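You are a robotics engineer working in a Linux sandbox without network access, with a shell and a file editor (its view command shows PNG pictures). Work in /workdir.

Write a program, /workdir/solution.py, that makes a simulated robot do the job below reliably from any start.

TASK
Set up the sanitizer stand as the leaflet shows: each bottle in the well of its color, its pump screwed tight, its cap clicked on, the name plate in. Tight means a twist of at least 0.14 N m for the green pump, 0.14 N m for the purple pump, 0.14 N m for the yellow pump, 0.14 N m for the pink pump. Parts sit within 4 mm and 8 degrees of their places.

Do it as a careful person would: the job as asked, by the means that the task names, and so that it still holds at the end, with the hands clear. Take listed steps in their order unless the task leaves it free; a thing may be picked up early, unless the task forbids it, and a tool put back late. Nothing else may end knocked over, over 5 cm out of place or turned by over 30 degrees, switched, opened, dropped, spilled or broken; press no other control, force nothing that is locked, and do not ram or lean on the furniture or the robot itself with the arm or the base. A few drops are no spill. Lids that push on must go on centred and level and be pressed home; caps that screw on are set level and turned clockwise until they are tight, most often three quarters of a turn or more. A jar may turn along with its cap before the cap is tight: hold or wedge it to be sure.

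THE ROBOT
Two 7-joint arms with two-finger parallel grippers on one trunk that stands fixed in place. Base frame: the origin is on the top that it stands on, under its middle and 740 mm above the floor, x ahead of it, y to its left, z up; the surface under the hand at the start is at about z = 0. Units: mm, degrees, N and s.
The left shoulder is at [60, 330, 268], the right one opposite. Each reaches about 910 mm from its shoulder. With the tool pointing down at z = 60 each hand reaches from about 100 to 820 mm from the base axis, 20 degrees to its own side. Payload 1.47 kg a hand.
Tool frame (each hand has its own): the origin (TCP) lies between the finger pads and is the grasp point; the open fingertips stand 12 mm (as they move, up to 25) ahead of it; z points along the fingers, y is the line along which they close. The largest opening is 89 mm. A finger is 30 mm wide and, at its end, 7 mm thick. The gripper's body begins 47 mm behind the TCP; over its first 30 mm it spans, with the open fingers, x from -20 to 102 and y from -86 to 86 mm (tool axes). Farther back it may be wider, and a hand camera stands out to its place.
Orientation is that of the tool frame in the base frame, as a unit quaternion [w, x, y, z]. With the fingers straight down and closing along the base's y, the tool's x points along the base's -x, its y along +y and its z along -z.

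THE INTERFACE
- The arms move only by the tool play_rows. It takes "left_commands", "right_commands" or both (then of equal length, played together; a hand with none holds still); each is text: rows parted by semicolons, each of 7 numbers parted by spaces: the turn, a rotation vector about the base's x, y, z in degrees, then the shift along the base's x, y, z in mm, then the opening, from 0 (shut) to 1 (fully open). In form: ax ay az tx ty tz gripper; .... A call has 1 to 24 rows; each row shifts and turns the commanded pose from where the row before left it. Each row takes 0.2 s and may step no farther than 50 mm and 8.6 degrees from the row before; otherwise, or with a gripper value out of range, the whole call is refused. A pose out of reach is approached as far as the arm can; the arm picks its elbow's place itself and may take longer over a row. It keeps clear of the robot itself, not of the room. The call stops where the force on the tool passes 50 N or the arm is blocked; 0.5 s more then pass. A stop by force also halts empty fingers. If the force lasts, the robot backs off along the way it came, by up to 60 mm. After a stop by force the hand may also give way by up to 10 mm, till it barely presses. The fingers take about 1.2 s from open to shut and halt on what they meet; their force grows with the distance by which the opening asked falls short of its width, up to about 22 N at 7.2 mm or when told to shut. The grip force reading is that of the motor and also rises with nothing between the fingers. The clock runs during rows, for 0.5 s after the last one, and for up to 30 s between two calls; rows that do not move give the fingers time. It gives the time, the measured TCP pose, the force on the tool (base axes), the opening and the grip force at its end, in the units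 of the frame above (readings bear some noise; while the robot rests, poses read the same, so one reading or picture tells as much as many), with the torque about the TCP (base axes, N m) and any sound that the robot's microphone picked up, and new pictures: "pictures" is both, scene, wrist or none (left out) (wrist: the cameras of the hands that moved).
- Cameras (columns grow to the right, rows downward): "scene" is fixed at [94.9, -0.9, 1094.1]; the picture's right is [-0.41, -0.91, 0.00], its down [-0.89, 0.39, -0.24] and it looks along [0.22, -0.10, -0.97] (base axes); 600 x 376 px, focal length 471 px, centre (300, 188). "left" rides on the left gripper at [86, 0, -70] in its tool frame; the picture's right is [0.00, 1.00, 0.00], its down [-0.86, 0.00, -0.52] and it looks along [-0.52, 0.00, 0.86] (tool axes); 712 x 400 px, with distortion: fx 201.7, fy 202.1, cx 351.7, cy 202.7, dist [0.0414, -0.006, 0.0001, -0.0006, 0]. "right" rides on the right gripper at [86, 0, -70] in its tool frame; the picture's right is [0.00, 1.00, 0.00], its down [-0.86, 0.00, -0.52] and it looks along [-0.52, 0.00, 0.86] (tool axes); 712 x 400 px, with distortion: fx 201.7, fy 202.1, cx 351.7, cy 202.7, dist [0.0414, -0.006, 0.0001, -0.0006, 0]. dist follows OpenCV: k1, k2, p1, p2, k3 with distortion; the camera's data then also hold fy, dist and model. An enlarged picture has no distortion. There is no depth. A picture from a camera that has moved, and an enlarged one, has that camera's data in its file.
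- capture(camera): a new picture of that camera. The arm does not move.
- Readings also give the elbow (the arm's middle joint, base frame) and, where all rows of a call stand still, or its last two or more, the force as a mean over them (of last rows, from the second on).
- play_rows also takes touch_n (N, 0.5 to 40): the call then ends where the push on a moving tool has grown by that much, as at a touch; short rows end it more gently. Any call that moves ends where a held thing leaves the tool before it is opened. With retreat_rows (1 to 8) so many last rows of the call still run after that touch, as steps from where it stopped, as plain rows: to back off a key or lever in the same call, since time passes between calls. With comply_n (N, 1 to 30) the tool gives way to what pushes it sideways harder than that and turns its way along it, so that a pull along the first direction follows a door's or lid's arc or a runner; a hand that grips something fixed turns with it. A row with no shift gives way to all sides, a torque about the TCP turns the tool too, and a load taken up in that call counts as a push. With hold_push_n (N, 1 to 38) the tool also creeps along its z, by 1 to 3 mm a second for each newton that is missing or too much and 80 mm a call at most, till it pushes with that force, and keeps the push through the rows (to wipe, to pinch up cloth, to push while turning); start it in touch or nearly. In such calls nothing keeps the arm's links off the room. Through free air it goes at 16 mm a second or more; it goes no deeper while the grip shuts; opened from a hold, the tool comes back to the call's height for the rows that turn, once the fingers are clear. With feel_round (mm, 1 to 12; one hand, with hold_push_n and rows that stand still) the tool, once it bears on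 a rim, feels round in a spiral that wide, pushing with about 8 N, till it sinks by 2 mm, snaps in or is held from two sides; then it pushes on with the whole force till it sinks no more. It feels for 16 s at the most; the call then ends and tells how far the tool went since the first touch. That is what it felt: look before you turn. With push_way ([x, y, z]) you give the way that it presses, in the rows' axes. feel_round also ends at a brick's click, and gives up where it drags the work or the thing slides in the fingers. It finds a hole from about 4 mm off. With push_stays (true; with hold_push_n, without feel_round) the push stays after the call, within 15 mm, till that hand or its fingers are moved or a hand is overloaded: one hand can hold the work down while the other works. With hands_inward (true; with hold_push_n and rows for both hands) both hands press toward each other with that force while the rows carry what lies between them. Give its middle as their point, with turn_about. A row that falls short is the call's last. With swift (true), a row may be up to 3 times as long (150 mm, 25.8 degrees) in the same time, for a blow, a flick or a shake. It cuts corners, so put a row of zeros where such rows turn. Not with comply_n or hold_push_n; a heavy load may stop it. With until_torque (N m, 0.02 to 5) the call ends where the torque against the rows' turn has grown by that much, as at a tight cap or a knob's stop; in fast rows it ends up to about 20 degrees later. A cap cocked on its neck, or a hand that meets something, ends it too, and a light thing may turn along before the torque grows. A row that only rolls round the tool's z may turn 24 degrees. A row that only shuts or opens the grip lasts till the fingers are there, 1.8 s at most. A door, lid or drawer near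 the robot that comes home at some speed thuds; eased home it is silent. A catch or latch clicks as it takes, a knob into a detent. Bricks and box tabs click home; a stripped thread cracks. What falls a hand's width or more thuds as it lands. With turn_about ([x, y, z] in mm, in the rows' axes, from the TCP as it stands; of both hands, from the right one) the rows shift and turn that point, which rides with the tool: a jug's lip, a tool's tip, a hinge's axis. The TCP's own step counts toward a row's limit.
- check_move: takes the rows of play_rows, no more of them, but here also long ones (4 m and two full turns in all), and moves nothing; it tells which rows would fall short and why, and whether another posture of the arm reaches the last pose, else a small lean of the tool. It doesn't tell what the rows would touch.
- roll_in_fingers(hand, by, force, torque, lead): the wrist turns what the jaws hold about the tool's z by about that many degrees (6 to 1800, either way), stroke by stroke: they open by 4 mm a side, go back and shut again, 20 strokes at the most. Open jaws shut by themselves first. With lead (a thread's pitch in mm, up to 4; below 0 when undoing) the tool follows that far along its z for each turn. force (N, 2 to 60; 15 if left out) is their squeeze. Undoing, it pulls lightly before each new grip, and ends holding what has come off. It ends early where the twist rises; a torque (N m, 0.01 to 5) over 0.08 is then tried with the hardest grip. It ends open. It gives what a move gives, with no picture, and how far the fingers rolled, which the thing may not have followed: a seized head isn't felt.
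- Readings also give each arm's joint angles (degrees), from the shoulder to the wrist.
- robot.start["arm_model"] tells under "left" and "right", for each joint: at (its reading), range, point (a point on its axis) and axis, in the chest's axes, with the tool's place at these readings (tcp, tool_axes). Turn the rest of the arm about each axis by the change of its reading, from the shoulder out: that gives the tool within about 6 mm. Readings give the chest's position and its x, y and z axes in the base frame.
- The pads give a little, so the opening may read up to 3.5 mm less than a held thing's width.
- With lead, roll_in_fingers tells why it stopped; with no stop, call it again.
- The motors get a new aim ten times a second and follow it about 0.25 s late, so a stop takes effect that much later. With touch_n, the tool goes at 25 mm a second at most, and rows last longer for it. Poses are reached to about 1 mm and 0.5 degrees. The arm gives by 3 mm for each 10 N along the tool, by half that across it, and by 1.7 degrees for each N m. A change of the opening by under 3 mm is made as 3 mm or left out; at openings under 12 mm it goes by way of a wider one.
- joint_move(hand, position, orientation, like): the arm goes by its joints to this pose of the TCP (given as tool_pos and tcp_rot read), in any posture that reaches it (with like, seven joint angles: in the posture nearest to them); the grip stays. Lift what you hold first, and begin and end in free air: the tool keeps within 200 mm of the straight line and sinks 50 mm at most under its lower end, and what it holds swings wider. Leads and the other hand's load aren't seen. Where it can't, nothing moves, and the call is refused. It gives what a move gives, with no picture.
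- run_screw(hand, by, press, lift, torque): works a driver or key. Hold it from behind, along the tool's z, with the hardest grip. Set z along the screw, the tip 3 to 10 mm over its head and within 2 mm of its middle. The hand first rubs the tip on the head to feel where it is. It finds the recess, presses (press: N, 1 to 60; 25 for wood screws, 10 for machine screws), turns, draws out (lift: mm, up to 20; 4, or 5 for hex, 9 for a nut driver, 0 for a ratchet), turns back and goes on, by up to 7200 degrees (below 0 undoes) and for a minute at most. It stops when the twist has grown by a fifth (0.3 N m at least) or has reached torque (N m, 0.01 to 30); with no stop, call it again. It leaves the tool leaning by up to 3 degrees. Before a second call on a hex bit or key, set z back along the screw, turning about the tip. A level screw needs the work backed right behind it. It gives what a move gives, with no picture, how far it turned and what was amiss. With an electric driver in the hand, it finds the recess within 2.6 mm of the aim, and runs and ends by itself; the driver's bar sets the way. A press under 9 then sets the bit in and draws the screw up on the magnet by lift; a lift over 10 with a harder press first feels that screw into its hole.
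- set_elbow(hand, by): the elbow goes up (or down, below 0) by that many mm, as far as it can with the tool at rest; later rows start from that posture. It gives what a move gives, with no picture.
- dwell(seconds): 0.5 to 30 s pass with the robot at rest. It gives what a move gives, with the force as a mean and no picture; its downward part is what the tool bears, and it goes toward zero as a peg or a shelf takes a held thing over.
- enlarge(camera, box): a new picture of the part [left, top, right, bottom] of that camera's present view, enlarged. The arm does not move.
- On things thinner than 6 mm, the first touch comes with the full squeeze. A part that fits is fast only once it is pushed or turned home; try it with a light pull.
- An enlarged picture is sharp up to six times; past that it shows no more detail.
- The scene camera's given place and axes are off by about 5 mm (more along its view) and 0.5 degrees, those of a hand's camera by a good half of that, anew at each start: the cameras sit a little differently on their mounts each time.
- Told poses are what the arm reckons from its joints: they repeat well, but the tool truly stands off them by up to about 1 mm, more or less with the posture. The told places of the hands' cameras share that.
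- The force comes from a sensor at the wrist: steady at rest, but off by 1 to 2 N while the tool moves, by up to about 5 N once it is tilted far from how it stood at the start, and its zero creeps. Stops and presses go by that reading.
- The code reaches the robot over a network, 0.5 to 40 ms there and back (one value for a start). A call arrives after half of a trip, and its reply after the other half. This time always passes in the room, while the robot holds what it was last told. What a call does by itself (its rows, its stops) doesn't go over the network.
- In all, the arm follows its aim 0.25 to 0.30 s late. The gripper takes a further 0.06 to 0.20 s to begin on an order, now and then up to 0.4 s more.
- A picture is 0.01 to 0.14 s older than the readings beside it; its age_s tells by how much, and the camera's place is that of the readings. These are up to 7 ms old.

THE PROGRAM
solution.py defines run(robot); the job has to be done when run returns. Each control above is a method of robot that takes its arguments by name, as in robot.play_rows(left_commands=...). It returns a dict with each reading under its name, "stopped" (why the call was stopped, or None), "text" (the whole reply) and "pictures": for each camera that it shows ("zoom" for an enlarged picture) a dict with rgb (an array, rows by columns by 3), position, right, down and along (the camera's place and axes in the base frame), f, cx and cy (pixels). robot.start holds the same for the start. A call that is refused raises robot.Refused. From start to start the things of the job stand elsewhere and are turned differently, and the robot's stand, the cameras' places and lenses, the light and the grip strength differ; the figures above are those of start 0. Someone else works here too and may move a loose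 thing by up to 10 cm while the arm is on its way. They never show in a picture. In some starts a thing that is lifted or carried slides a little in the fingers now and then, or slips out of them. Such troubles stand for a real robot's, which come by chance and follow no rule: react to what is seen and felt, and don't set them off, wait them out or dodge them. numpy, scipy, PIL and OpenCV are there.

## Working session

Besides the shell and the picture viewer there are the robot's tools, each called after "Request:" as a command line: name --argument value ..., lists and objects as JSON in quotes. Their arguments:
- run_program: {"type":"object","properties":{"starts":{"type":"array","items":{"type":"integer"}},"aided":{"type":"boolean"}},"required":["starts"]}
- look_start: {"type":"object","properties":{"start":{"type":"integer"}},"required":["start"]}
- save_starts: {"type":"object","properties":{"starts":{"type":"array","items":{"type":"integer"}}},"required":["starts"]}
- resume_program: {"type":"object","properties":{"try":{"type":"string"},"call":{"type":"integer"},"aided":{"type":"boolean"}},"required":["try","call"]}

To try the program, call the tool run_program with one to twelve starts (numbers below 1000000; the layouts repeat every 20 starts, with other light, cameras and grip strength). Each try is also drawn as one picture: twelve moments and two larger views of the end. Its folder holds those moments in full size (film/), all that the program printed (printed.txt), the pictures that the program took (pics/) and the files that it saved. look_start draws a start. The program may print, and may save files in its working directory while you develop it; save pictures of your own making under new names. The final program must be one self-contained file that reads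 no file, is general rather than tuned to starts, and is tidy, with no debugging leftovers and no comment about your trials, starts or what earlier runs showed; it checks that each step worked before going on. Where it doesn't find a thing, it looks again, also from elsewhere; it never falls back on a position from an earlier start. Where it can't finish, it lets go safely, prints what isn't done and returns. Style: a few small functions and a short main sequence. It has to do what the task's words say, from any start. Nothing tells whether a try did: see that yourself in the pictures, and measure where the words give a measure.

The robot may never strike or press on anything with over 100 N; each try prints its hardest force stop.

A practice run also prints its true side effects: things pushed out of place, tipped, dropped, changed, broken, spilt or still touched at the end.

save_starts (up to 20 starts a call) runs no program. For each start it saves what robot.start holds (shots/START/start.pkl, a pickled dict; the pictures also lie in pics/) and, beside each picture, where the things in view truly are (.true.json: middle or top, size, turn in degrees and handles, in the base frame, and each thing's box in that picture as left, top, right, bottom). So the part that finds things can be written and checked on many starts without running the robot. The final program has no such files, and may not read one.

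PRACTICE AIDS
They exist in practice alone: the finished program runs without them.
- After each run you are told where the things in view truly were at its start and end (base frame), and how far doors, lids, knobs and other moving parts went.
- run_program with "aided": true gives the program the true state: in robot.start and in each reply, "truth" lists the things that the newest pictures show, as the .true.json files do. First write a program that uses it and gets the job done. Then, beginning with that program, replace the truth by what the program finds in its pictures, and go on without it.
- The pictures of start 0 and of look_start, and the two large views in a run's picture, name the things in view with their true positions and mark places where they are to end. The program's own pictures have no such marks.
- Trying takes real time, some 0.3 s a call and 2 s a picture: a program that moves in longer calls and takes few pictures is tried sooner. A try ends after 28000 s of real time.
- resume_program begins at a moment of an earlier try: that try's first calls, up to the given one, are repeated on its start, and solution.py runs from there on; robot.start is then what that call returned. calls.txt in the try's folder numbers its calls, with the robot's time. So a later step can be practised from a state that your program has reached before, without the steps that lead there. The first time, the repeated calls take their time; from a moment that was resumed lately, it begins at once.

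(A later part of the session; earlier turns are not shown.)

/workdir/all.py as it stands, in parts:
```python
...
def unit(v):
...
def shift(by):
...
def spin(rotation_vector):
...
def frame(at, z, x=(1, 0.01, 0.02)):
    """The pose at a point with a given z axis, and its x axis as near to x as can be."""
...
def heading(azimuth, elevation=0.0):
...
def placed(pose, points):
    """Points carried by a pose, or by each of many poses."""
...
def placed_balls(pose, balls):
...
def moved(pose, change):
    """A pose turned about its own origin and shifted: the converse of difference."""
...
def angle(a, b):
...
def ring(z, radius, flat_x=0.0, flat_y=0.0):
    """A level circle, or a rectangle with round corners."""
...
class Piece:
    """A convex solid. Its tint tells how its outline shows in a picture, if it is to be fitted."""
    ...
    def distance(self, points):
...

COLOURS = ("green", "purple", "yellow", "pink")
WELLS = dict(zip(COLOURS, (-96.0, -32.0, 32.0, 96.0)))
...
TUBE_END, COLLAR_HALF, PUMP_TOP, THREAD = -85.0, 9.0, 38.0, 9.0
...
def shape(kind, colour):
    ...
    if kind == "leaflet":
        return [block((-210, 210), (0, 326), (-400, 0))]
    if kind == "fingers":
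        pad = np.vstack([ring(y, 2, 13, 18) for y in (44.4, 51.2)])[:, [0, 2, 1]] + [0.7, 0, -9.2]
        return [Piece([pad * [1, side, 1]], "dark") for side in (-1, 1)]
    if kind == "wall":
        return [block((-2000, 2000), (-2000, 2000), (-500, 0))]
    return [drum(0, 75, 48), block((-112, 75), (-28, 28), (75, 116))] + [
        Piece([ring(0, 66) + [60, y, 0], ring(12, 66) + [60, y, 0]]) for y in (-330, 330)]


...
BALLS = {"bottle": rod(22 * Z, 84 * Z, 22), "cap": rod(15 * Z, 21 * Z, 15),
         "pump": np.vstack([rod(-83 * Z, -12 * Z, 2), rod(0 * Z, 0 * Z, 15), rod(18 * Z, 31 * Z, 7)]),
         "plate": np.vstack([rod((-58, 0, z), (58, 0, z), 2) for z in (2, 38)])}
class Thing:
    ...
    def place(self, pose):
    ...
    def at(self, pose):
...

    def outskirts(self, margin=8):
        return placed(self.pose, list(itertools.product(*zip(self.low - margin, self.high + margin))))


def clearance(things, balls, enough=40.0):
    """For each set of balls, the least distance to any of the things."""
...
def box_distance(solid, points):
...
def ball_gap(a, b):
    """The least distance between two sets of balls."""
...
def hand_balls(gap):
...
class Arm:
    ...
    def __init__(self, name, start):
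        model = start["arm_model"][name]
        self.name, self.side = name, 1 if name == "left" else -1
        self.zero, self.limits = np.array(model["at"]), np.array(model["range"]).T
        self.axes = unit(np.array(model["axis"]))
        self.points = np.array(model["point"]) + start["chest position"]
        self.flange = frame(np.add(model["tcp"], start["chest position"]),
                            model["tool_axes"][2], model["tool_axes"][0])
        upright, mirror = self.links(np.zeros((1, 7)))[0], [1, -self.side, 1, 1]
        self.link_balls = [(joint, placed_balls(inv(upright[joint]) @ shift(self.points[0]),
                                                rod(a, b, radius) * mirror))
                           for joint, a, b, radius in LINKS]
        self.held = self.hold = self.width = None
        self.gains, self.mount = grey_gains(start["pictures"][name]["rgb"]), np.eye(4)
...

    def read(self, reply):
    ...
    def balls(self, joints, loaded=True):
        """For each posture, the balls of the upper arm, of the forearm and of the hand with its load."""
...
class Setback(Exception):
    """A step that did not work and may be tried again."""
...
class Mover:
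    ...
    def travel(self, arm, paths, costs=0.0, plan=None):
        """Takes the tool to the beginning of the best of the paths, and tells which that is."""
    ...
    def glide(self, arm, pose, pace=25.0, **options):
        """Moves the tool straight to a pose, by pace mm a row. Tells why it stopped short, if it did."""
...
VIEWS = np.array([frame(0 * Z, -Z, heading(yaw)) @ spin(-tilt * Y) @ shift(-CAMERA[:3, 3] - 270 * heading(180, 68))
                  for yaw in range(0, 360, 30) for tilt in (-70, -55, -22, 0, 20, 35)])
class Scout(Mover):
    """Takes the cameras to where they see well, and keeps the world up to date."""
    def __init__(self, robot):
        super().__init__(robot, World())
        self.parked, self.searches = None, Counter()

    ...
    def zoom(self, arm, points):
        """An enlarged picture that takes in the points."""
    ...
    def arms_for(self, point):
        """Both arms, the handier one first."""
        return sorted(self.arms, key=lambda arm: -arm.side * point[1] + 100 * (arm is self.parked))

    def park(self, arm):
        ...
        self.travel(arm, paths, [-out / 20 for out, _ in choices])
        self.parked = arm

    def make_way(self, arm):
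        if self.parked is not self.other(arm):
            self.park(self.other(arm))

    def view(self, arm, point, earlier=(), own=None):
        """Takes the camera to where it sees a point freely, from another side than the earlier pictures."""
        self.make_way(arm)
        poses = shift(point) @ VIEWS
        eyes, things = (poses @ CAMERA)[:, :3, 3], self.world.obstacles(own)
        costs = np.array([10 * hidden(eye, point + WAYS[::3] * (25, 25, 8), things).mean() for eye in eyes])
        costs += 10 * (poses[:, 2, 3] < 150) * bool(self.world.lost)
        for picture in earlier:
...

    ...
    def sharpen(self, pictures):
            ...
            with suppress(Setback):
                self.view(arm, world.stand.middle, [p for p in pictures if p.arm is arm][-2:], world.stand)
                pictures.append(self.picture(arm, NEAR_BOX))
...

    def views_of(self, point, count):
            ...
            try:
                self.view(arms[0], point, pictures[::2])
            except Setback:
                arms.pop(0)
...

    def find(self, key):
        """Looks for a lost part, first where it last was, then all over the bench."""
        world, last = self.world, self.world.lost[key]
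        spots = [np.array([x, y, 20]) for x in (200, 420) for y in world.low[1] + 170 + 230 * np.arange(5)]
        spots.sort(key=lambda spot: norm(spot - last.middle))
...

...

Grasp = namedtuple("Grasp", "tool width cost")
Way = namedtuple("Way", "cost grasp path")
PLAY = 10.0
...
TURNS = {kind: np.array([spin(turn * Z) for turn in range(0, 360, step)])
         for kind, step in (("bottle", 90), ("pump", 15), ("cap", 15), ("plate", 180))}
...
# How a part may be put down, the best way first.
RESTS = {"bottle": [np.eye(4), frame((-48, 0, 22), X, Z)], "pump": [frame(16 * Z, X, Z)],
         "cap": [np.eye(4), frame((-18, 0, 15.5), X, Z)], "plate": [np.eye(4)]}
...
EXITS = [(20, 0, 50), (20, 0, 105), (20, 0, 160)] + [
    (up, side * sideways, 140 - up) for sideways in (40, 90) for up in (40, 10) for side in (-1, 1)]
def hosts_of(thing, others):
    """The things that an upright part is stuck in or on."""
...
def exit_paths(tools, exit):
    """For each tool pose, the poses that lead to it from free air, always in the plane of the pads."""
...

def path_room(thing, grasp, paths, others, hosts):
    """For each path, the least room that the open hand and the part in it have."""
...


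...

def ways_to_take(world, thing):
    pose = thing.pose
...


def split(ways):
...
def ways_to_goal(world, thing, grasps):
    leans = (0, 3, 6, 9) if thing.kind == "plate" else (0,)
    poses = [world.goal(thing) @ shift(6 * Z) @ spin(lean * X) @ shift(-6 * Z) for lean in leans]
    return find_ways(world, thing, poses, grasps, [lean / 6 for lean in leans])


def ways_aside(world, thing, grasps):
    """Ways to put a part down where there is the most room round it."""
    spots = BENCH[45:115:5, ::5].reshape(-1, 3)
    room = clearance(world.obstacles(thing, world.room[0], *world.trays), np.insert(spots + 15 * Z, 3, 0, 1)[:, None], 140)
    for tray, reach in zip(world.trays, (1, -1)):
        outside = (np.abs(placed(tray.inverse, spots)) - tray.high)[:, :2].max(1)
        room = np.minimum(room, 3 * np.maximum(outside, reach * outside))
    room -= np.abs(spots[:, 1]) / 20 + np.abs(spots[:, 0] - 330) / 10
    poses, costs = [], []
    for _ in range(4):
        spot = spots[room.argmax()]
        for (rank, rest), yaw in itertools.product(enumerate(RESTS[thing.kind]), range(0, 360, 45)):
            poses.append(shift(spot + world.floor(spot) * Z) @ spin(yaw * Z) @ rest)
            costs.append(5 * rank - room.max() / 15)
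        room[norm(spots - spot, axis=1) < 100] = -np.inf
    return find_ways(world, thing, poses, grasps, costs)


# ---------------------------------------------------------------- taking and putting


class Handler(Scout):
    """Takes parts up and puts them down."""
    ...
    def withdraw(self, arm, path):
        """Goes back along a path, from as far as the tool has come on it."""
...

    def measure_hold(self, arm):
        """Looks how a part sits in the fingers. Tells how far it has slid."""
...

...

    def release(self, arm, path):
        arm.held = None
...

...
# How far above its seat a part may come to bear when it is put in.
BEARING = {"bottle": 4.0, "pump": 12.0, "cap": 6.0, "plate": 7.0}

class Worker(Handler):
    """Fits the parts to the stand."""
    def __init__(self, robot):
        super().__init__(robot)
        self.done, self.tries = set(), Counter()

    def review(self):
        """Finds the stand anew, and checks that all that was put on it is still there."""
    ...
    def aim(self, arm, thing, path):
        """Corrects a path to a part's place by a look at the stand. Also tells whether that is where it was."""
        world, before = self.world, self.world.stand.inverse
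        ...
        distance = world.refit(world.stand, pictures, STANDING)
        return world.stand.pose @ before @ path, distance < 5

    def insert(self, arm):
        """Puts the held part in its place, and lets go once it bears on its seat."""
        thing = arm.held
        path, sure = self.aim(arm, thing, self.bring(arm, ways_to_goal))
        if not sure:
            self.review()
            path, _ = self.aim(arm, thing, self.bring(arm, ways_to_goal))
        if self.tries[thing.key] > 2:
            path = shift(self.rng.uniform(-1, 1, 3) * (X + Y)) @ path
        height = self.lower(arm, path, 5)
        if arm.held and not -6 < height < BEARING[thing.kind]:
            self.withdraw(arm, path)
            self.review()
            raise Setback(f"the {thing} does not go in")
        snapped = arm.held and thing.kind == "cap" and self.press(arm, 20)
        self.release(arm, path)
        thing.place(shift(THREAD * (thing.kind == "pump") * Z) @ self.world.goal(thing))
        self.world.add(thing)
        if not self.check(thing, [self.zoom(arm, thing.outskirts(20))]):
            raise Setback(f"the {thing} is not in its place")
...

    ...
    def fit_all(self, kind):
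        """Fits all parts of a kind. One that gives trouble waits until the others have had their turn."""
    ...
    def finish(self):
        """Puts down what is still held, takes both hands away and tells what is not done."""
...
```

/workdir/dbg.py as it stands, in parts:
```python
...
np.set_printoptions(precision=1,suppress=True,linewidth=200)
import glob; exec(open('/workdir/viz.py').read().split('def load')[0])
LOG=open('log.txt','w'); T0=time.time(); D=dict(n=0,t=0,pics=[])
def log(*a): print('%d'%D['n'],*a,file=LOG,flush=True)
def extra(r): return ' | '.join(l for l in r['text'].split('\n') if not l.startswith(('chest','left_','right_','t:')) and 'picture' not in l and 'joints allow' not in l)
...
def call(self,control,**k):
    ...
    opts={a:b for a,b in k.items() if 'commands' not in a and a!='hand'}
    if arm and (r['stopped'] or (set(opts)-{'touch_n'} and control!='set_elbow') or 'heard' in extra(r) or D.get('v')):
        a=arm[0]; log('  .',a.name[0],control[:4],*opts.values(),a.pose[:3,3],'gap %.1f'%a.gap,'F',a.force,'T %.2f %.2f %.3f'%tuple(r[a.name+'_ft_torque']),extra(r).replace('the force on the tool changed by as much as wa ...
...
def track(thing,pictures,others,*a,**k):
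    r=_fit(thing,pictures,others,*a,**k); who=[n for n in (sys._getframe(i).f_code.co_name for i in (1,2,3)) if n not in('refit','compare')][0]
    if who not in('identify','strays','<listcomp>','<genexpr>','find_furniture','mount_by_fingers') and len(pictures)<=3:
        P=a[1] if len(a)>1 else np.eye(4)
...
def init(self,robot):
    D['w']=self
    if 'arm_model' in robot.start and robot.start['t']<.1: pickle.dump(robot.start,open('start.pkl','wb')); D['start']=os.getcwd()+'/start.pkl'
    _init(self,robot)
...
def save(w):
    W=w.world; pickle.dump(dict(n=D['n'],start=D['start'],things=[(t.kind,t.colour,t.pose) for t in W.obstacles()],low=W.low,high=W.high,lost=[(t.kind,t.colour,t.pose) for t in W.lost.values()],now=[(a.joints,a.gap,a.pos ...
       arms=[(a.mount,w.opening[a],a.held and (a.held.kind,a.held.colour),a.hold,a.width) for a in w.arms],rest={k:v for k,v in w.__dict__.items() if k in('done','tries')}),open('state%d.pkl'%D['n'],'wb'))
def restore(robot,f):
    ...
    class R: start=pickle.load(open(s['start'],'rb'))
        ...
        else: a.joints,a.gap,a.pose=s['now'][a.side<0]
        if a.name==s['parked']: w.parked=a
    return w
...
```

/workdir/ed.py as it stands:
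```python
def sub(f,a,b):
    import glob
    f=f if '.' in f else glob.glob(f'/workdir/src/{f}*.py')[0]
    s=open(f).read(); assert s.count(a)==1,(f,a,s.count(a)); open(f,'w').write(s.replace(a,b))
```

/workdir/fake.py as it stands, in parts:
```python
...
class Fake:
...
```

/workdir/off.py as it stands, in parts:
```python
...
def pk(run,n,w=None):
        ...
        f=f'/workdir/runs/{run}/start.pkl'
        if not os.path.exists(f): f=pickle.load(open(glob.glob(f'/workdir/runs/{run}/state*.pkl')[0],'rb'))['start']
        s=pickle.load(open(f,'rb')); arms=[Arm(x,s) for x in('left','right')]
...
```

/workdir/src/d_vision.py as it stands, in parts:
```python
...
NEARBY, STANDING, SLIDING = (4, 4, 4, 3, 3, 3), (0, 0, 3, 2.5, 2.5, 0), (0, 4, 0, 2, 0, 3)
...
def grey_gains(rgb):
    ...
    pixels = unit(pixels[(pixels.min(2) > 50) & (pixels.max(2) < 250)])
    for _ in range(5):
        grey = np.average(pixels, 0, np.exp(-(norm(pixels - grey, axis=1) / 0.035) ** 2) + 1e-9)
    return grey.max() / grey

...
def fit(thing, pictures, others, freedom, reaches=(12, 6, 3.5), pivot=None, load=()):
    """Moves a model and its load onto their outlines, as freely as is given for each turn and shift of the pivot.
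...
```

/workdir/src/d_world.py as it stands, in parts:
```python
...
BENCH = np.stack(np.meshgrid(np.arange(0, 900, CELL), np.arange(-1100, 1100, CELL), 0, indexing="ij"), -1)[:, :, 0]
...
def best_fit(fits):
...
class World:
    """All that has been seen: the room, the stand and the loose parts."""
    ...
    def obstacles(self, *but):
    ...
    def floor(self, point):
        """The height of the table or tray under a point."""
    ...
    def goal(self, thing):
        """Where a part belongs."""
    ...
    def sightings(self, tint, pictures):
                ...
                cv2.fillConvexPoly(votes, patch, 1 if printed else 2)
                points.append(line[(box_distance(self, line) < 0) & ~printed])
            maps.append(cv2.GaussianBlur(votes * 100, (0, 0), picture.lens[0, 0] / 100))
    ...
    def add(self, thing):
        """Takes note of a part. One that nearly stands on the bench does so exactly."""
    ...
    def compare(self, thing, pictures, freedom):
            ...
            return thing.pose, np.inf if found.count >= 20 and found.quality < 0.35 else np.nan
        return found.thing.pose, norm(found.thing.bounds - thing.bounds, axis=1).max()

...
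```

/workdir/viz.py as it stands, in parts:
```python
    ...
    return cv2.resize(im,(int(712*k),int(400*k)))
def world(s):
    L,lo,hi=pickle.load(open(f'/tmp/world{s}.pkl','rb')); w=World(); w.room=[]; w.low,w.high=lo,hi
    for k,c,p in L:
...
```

```bash
cd /workdir && python3 - <<'E'
from ed import sub
V='src/d_vision.py'; Wd='src/d_world.py'
def cut(f,a,b,new):
    import glob
    f=f if '.' in f else glob.glob(f'/workdir/src/{f}*.py')[0]
    s=open(f).read(); i=s.index(a); j=s.index(b,i) if b else len(s); open(f,'w').write(s[:i]+new+s[j:])
open('ed.py','a').write('''def cut(f,a,b,new):
    import glob
    f=f if '.' in f else glob.glob(f'/workdir/src/{f}*.py')[0]
    s=open(f).read(); i=s.index(a); j=s.index(b,i) if b else len(s); open(f,'w').write(s[:i]+new+s[j:])
''')
cut('g','def path_room','def ways_to_take','''def along(paths, spacing):
    legs = zip(paths.swapaxes(0, 1), paths.swapaxes(0, 1)[1:])
    return np.concatenate([np.linspace(a, b, int(np.ceil(norm(a[0] - b[0]) / spacing)), False) for a, b in legs])


def path_room(thing, grasp, paths, others, hosts):
    """For each path, the least room that the open hand and the part in it have."""
    tools, hand = along(paths, 11), hand_balls(grasp.width + PLAY)
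    room = clearance(others, placed_balls(tools, hand), 20)
    load = placed_balls(along(paths, 3)[:-2] @ inv(grasp.tool), BALLS[thing.kind])
    load_room = clearance([other for other in others if other not in hosts], load, 20)
    beside = clearance([thing.at(np.eye(4))], placed_balls(grasp.tool @ inv(paths[:, -1]) @ tools, hand), 2)
    free = (beside.min(0) > grasp.margin - 1) & (room[0] > 16) & (clearance(others, load[0]) > 16)
    return np.where(free, np.minimum(room.min(0), 3 * load_room.min(0) + 3), -np.inf)


def find_ways(world, thing, poses, grasps, costs=itertools.repeat(0)):
    """The ways in which a hand could take a part from one of the poses, or leave it there."""
    others, found = world.obstacles(thing), []
    hosts = hosts_of(thing.at(poses[0]), others)
    costs = np.repeat([cost for cost, _ in zip(costs, poses)], len(TURNS[thing.kind]))
    poses = np.concatenate([pose @ TURNS[thing.kind] for pose in poses])
    for grasp in grasps:
        tools = poses @ grasp.tool
        slant, lean = angle(tools[:, :3, 2], -Z), np.abs(tools[:, 2, 1])
        left = np.flatnonzero((slant < 95) & (lean < 0.8))
        room = np.full(len(tools), -np.inf)
        room[left] = clearance(others, placed_balls(tools[left], hand_balls(grasp.width + PLAY)), 20)
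        for rank, exit in enumerate(EXITS[:3] if hosts else EXITS):
            if len(left := np.flatnonzero(room > grasp.margin)):
                paths = exit_paths(tools[left], exit)
                for i, path, free in zip(left, paths, path_room(thing, grasp, paths, others, hosts)):
                    if free > grasp.margin:
                        cost = 20 / (min(free, room[i]) + 3) + (slant[i] / 50) ** 2 + 10 * lean[i] ** 2 + rank / 8
                        found.append(Way(cost + costs[i] + grasp.cost, grasp, path))
                    if free >= min(room[i], 6):
                        room[i] = -np.inf
    return sorted(found, key=lambda way: way.cost)


''')
sub('g','Grasp = namedtuple("Grasp", "tool width cost")','Grasp = namedtuple("Grasp", "tool width cost margin", defaults=[1.5])')
sub('g','''    poses = [world.goal(thing) @ shift(6 * Z)''','''    poses = [world.goal(thing) @ shift((6 + THREAD * (thing.kind == "pump")) * Z)''')
cut('g','def ways_aside',None,'''def ways_aside(world, thing, grasps):
    """Ways to put a part down where there is the most room round it. If it lies, then with its
    top away from the nearer shoulder, as that is how it can be taken best."""
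    spots = BENCH[60:110:5, ::5].reshape(-1, 3)
    spots = spots[spots[:, 1] < world.high[1] - 120]
    room = clearance(world.obstacles(thing, world.room[0], *world.trays), np.insert(spots + 15 * Z, 3, 0, 1)[:, None], 140)
    for tray, reach in zip(world.trays, (1, -1)):
        outside = (np.abs(placed(tray.inverse, spots)) - tray.high)[:, :2].max(1)
        room = np.minimum(room, 3 * np.maximum(outside, reach * outside))
    room -= np.abs(spots[:, 1] - world.stand.middle[1]) / 20 + np.abs(spots[:, 0] - 370) / 5
    poses, costs = [], []
    for _ in range(4):
        spot = spots[room.argmax()]
        outward = frame(spot + world.floor(spot) * Z, Z, spot - SHOULDER * (1, np.copysign(1, spot[1]), 0))
        for (rank, rest), yaw in itertools.product(enumerate(RESTS[thing.kind]), range(-90, 91, 30)):
            poses.append(outward @ spin(yaw * Z) @ rest)
            costs.append(5 * rank + (yaw / 50) ** 2 - room.max() / 15)
        room[norm(spots - spot, axis=1) < 100] = -np.inf
    return find_ways(world, thing, poses, grasps, costs)


''')
sub('g','"pump": [frame(16 * Z, X, Z)]','"pump": [frame((20, 0, 16), X, Z)]')
sub('b','''        Piece([ring(0, 66) + [60, y, 0], ring(12, 66) + [60, y, 0]]) for y in (-330, 330)]''','''        Piece(np.vstack([ring(0, 66), ring(12, 66)]) + SHOULDER * (1, side, 0)) for side in (-1, 1)]''')
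sub('b','COLOURS = (','SHOULDER = np.array([60, 330, 268])\nCOLOURS = (')
sub(Wd,'points.append(line[(box_distance(self, line) < 0) & ~printed])','''beside = np.clip(line - self.high, 0, 250 * Y)
                points.append(line[(box_distance(self, line - beside) <= 0) & ~printed])''')
# parking as a flag of the arm; views that the other arm does not block
sub('c','self.held = self.hold = self.width = None','self.held, self.hold, self.width, self.parked = None, None, None, False')
sub('e','''        for _ in range(5):
            plan = plan or''','''        arm.parked = False
        for _ in range(5):
            plan = plan or''')
sub('f','self.parked, self.searches = None, Counter()','self.searches = Counter()')
sub('f','100 * (arm is self.parked)','100 * arm.parked')
sub('f','self.parked = arm','arm.parked = True')
sub('f','if self.parked is not self.other(arm):','if not self.other(arm).parked:')
sub('f','''        self.make_way(arm)
        poses = shift(point) @ VIEWS
''','''        poses, other = shift(point) @ VIEWS, self.other(arm)
''')
sub('f','''        costs += 10 * (poses[:, 2, 3] < 150)''','''        sights = np.insert(np.linspace(eyes, 0.8 * point + 0.2 * eyes, 12, axis=1), 3, 10, 2)
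        costs += 10 * (ball_gap(sights, np.hstack(other.balls(other.joints[None]))) < 0)
        costs += 10 * (poses[:, 2, 3] < 150)''')
sub('f',' * bool(self.world.lost)','')
sub('f','''                self.view(arm, world.stand.middle''','''                self.make_way(arm)
                self.view(arm, world.stand.middle''')
sub('f','''                self.view(arms[0], point''','''                self.make_way(arms[0])
                self.view(arms[0], point''')
sub('f','world.low[1] + 170 + 230 * np.arange(5)','np.linspace(world.low[1] + 170, world.high[1] - 50, 5)')
cut('h','    def measure_hold','    def release','''    def measure_hold(self, arm, doubt):
        """Looks how a part sits in the fingers, and tells how far it has slid. If it seems to have,
        or in doubt, the other hand's camera looks from the side as well."""
        thing, pivot, other = arm.held, arm.pose @ shift(15 * Z), self.other(arm)
        pictures, others = [self.zoom(arm, thing.outskirts(12))], self.world.obstacles(thing)
        found = track(thing, pictures, others, SLIDING, pivot)
        if doubt or found.quality < 0.4 or found.thing.distance(thing) > 2.5:
            with suppress(Setback):
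                self.view(other, thing.middle, pictures, thing)
                pictures.append(self.zoom(other, thing.outskirts(30)))
            self.make_way(arm)
            starts = [pivot @ spin(turn * Y) @ inv(pivot) @ shift(-drop * Z) @ thing.pose
                      for turn in range(-30, 31, 10) for drop in (0, 8)]
            found = best_fit(fit(thing.at(pose), pictures, others, 4 * np.array(SLIDING), (10, 6, 4, 3.5), pivot)
                             for pose in starts)
        slid, arm.hold = found.thing.distance(thing), inv(arm.pose) @ found.thing.pose
        thing.place(found.thing.pose)
        return slid

    def bring(self, arm, find, doubt=False):
        """Carries the held part to above where it is to go. Returns the path that leads down."""
        self.make_way(arm)
        for turn in range(4):
            if arm.held:
                ways, hold = find(self.world, arm.held, [Grasp(inv(arm.hold), arm.width, 0, -1.5)])[:200], arm.hold
                path = ways[self.travel(arm, *split(ways))].path
                if arm.held and self.measure_hold(arm, doubt and not turn) < 6 and arm.held:
                    return path @ hold @ inv(arm.hold)
        raise Setback("the part does not stay in the fingers")

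    def lower(self, arm, path, force=4):
        """Follows a path down until the part bears on something. Tells how far above its end that is."""
        if not any(self.glide(arm, pose, touch_n=force) for pose in path[:3] if pose[2, 3] < arm.pose[2, 3] + 6):
            self.glide(arm, shift(-8 * Z) @ path[3], 2.5, touch_n=force)
        return arm.pose[2, 3] - path[3, 2, 3]

''')
sub('b','''    def outskirts(self''','''    def distance(self, twin):
        return norm(self.outskirts(0) - twin.outskirts(0), axis=1).max()

    def outskirts(self''')
sub('b','return norm(self.outskirts(0) - twin.outskirts(0), axis=1).max()','''marks = BALLS.get(self.kind, self.own_bounds)[:, :3] * (1, 1, 1)
        return norm(placed(self.pose - twin.pose, marks), axis=1).max() + angle(self.pose[:3, 2], twin.pose[:3, 2]) / 4'''.replace(' * (1, 1, 1)',''))
sub(Wd,'norm(found.thing.bounds - thing.bounds, axis=1).max()','found.thing.distance(thing)')
sub('i','''Also tells whether that is where it was."""''','''Also tells how far that has moved."""''')
sub('i','@ path, distance < 5','@ path, distance')
cut('i','    def insert','        snapped =','''    def insert(self, arm):
        """Puts the held part in its place. Where it meets a rim, it is tried a little to each side."""
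        thing = arm.held
        aimed, surprise = self.aim(arm, thing, self.bring(arm, ways_to_goal, thing.key in self.missed))
        if surprise > 6:
            self.review()
            aimed, _ = self.aim(arm, thing, self.bring(arm, ways_to_goal))
        path, height = aimed, self.lower(arm, aimed)
        for hop in HOPS:
            if arm.held and BEARING[thing.kind] < height < 30:
                path = shift(hop) @ aimed
                self.glide(arm, shift(unit(path[2, :3, 3] - path[3, :3, 3]) * (height + 6)) @ path[3], 3)
                height = self.lower(arm, path)
        if arm.held and not -7 < height <= BEARING[thing.kind]:
            self.missed.add(thing.key)
            self.withdraw(arm, path)
            self.review()
            raise Setback(f"the {thing} does not go in")
''')
sub('i','self.done, self.tries = set(), Counter()','self.done, self.missed, self.tries = set(), set(), Counter()')
sub('i','''BEARING = {"bottle": 4.0, "pump": 12.0, "cap": 6.0, "plate": 7.0}''','''BEARING = {"bottle": 6.0, "pump": 4.0, "cap": 4.0, "plate": 7.0}
HOPS = [1.3 * heading(a) for a in (0, 180, 60, 240, 120, 300)] + [2.6 * heading(a) for a in range(15, 1080, 108)]''')
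sub('i','0.23, 8','0.23, 12')
# dev wrapper
sub('dbg.py',"parked=w.parked and w.parked.name","parked=' '.join(a.name for a in w.arms if a.parked)")
sub('dbg.py',"if a.name==s['parked']: w.parked=a","a.parked=a.name in (s['parked'] or '')")
sub('dbg.py',"[n for n in (sys._getframe(i).f_code.co_name for i in (1,2,3)) if n not in('refit','compare')][0]","[f.name for f in traceback.extract_stack(limit=5)[::-1] if f.name not in('track','refit','compare')][0]")
sub('dbg.py',"""    if arm and (r['stopped']""","""    if arm: print(D['n'],arm[0].name[0],control[:4],*opts.values(),arm[0].pose[:3,3],'gap %.1f'%arm[0].gap,'F',arm[0].force,'T',r[arm[0].name+'_ft_torque'],extra(r)[:90],file=ALL,flush=True)
    if arm and (r['stopped']""")
sub('dbg.py',"LOG=open('log.txt','w');","LOG=open('log.txt','w'); ALL=open('all.txt','w');")
sub('dbg.py',"if who not in('identify',","if (who!='check' or len(pictures)==1 or r[1]<.45) and who not in('identify',")
E
cat > dry.py <<'E'
# whole job on the kinematic stand-in: python3 dry.py [-v] [-p seed] layouts...
import sys,os,collections
exec(open('/workdir/off.py').read()); import fake,copy
exec('def world'+open('/workdir/viz.py').read().split('def world')[1])
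args=sys.argv[1:]; V='-v' in args; seed=int(args[args.index('-p')+1]) if '-p' in args else 0
if '-p' in args: i=args.index('-p'); del args[i:i+2]
if not V: LOG=open('/dev/null','w')
for f in glob.glob('/workdir/runs/*_start*/'):
    s=int(f.split('start')[1][:-1])%20; ss=sorted(glob.glob(f+'state*.pkl'),key=lambda x:int(x.split('state')[-1][:-4]))
    if ss and os.path.exists(f+'start.pkl') and not os.path.exists(f'/tmp/world{s}.pkl'):
        d=pickle.load(open(ss[0],'rb')); pickle.dump((d['things'],d['low'],d['high']),open(f'/tmp/world{s}.pkl','wb'))
Scout.picture=Scout.zoom=lambda *a:None; World.compare=lambda s,t,*a:(t.pose,0); World.check_near=lambda *a:None
Handler.measure_hold=lambda *a:0; Worker.review=lambda s:None; Worker.press=lambda *a:True; Worker.tighten=lambda *a:.24
grips=lambda *a:True
_l=Handler.lower; Handler.lower=lambda s,a,p,*k:[s.glide(a,q) for q in p] and 0
_r=Worker.roll; Worker.roll=lambda s,a,t,**k:_r(s,a,t,**k) or True
N=collections.Counter(); _t=Handler.take
def take(s,t,arm,way,plan): OUT.append('%s%s%s%d%s'%(t.kind[0].upper(),t.colour[:2],arm.name[0].upper(),way.cost,'' if way.grasp.cost<4 else '*')); return _t(s,t,arm,way,plan)
Handler.take=take; _p=Handler.put_aside
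def pa(s,a): OUT.append('>'); return _p(s,a)
Handler.put_aside=pa; save=lambda w:None
import builtins
def print(*a,**k):
    if k: return builtins.print(*a,**k)
    if 'twist' not in a[0] and 'set up' not in a[0]: OUT.append('['+a[0].replace('Setback: ','')[:60 if 'Not' in a[0] else 22]+']')
for s in [int(a) for a in args if a!='-v'] or [s for s in range(20) if os.path.exists(f'/tmp/world{s}.pkl')]:
    OUT=[]; t0=time.time(); R=fake.Fake(s,globals()); w=Worker(R); w.world=world(s); w.rng=np.random.default_rng(seed)
    for kind in ("bottle","pump","cap","plate"): w.fit_all(kind)
    w.finish(); builtins.print(s,*OUT,'| sim %.0f cpu %.0f'%(R.t,time.time()-t0),flush=True)
E
export OMP_NUM_THREADS=1 OPENBLAS_NUM_THREADS=1; (python3 dry.py 0 1 2 3 4 5 > /tmp/o1 2>&1 &  python3 dry.py 8 9 13 14 16 17 19 > /tmp/o2 2>&1; wait); cat /tmp/o1 /tmp/o2
```

```text
0 [the right arm has no f] [the right arm has no f] | sim 524 cpu 67
1 | sim 429 cpu 37
2 [the right arm has no f] [the right arm has no f] [the right arm has no f] [the right arm has no f] [the right arm has no f] [the right arm has no f] [the right arm has no f] [the right arm has no f] [the right arm has no f] [the right arm has no f] [the right arm has no f] [Not done: green pump, green cap] | sim 544 cpu 136
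3 | sim 485 cpu 107
4 | sim 450 cpu 49
5 | sim 534 cpu 149
8 | sim 439 cpu 50
9 [the left arm has no fr] | sim 433 cpu 49
13 | sim 430 cpu 44
14 [the right arm has no f] | sim 536 cpu 72
16 | sim 502 cpu 68
17 | sim 490 cpu 57
19 | sim 442 cpu 56
```

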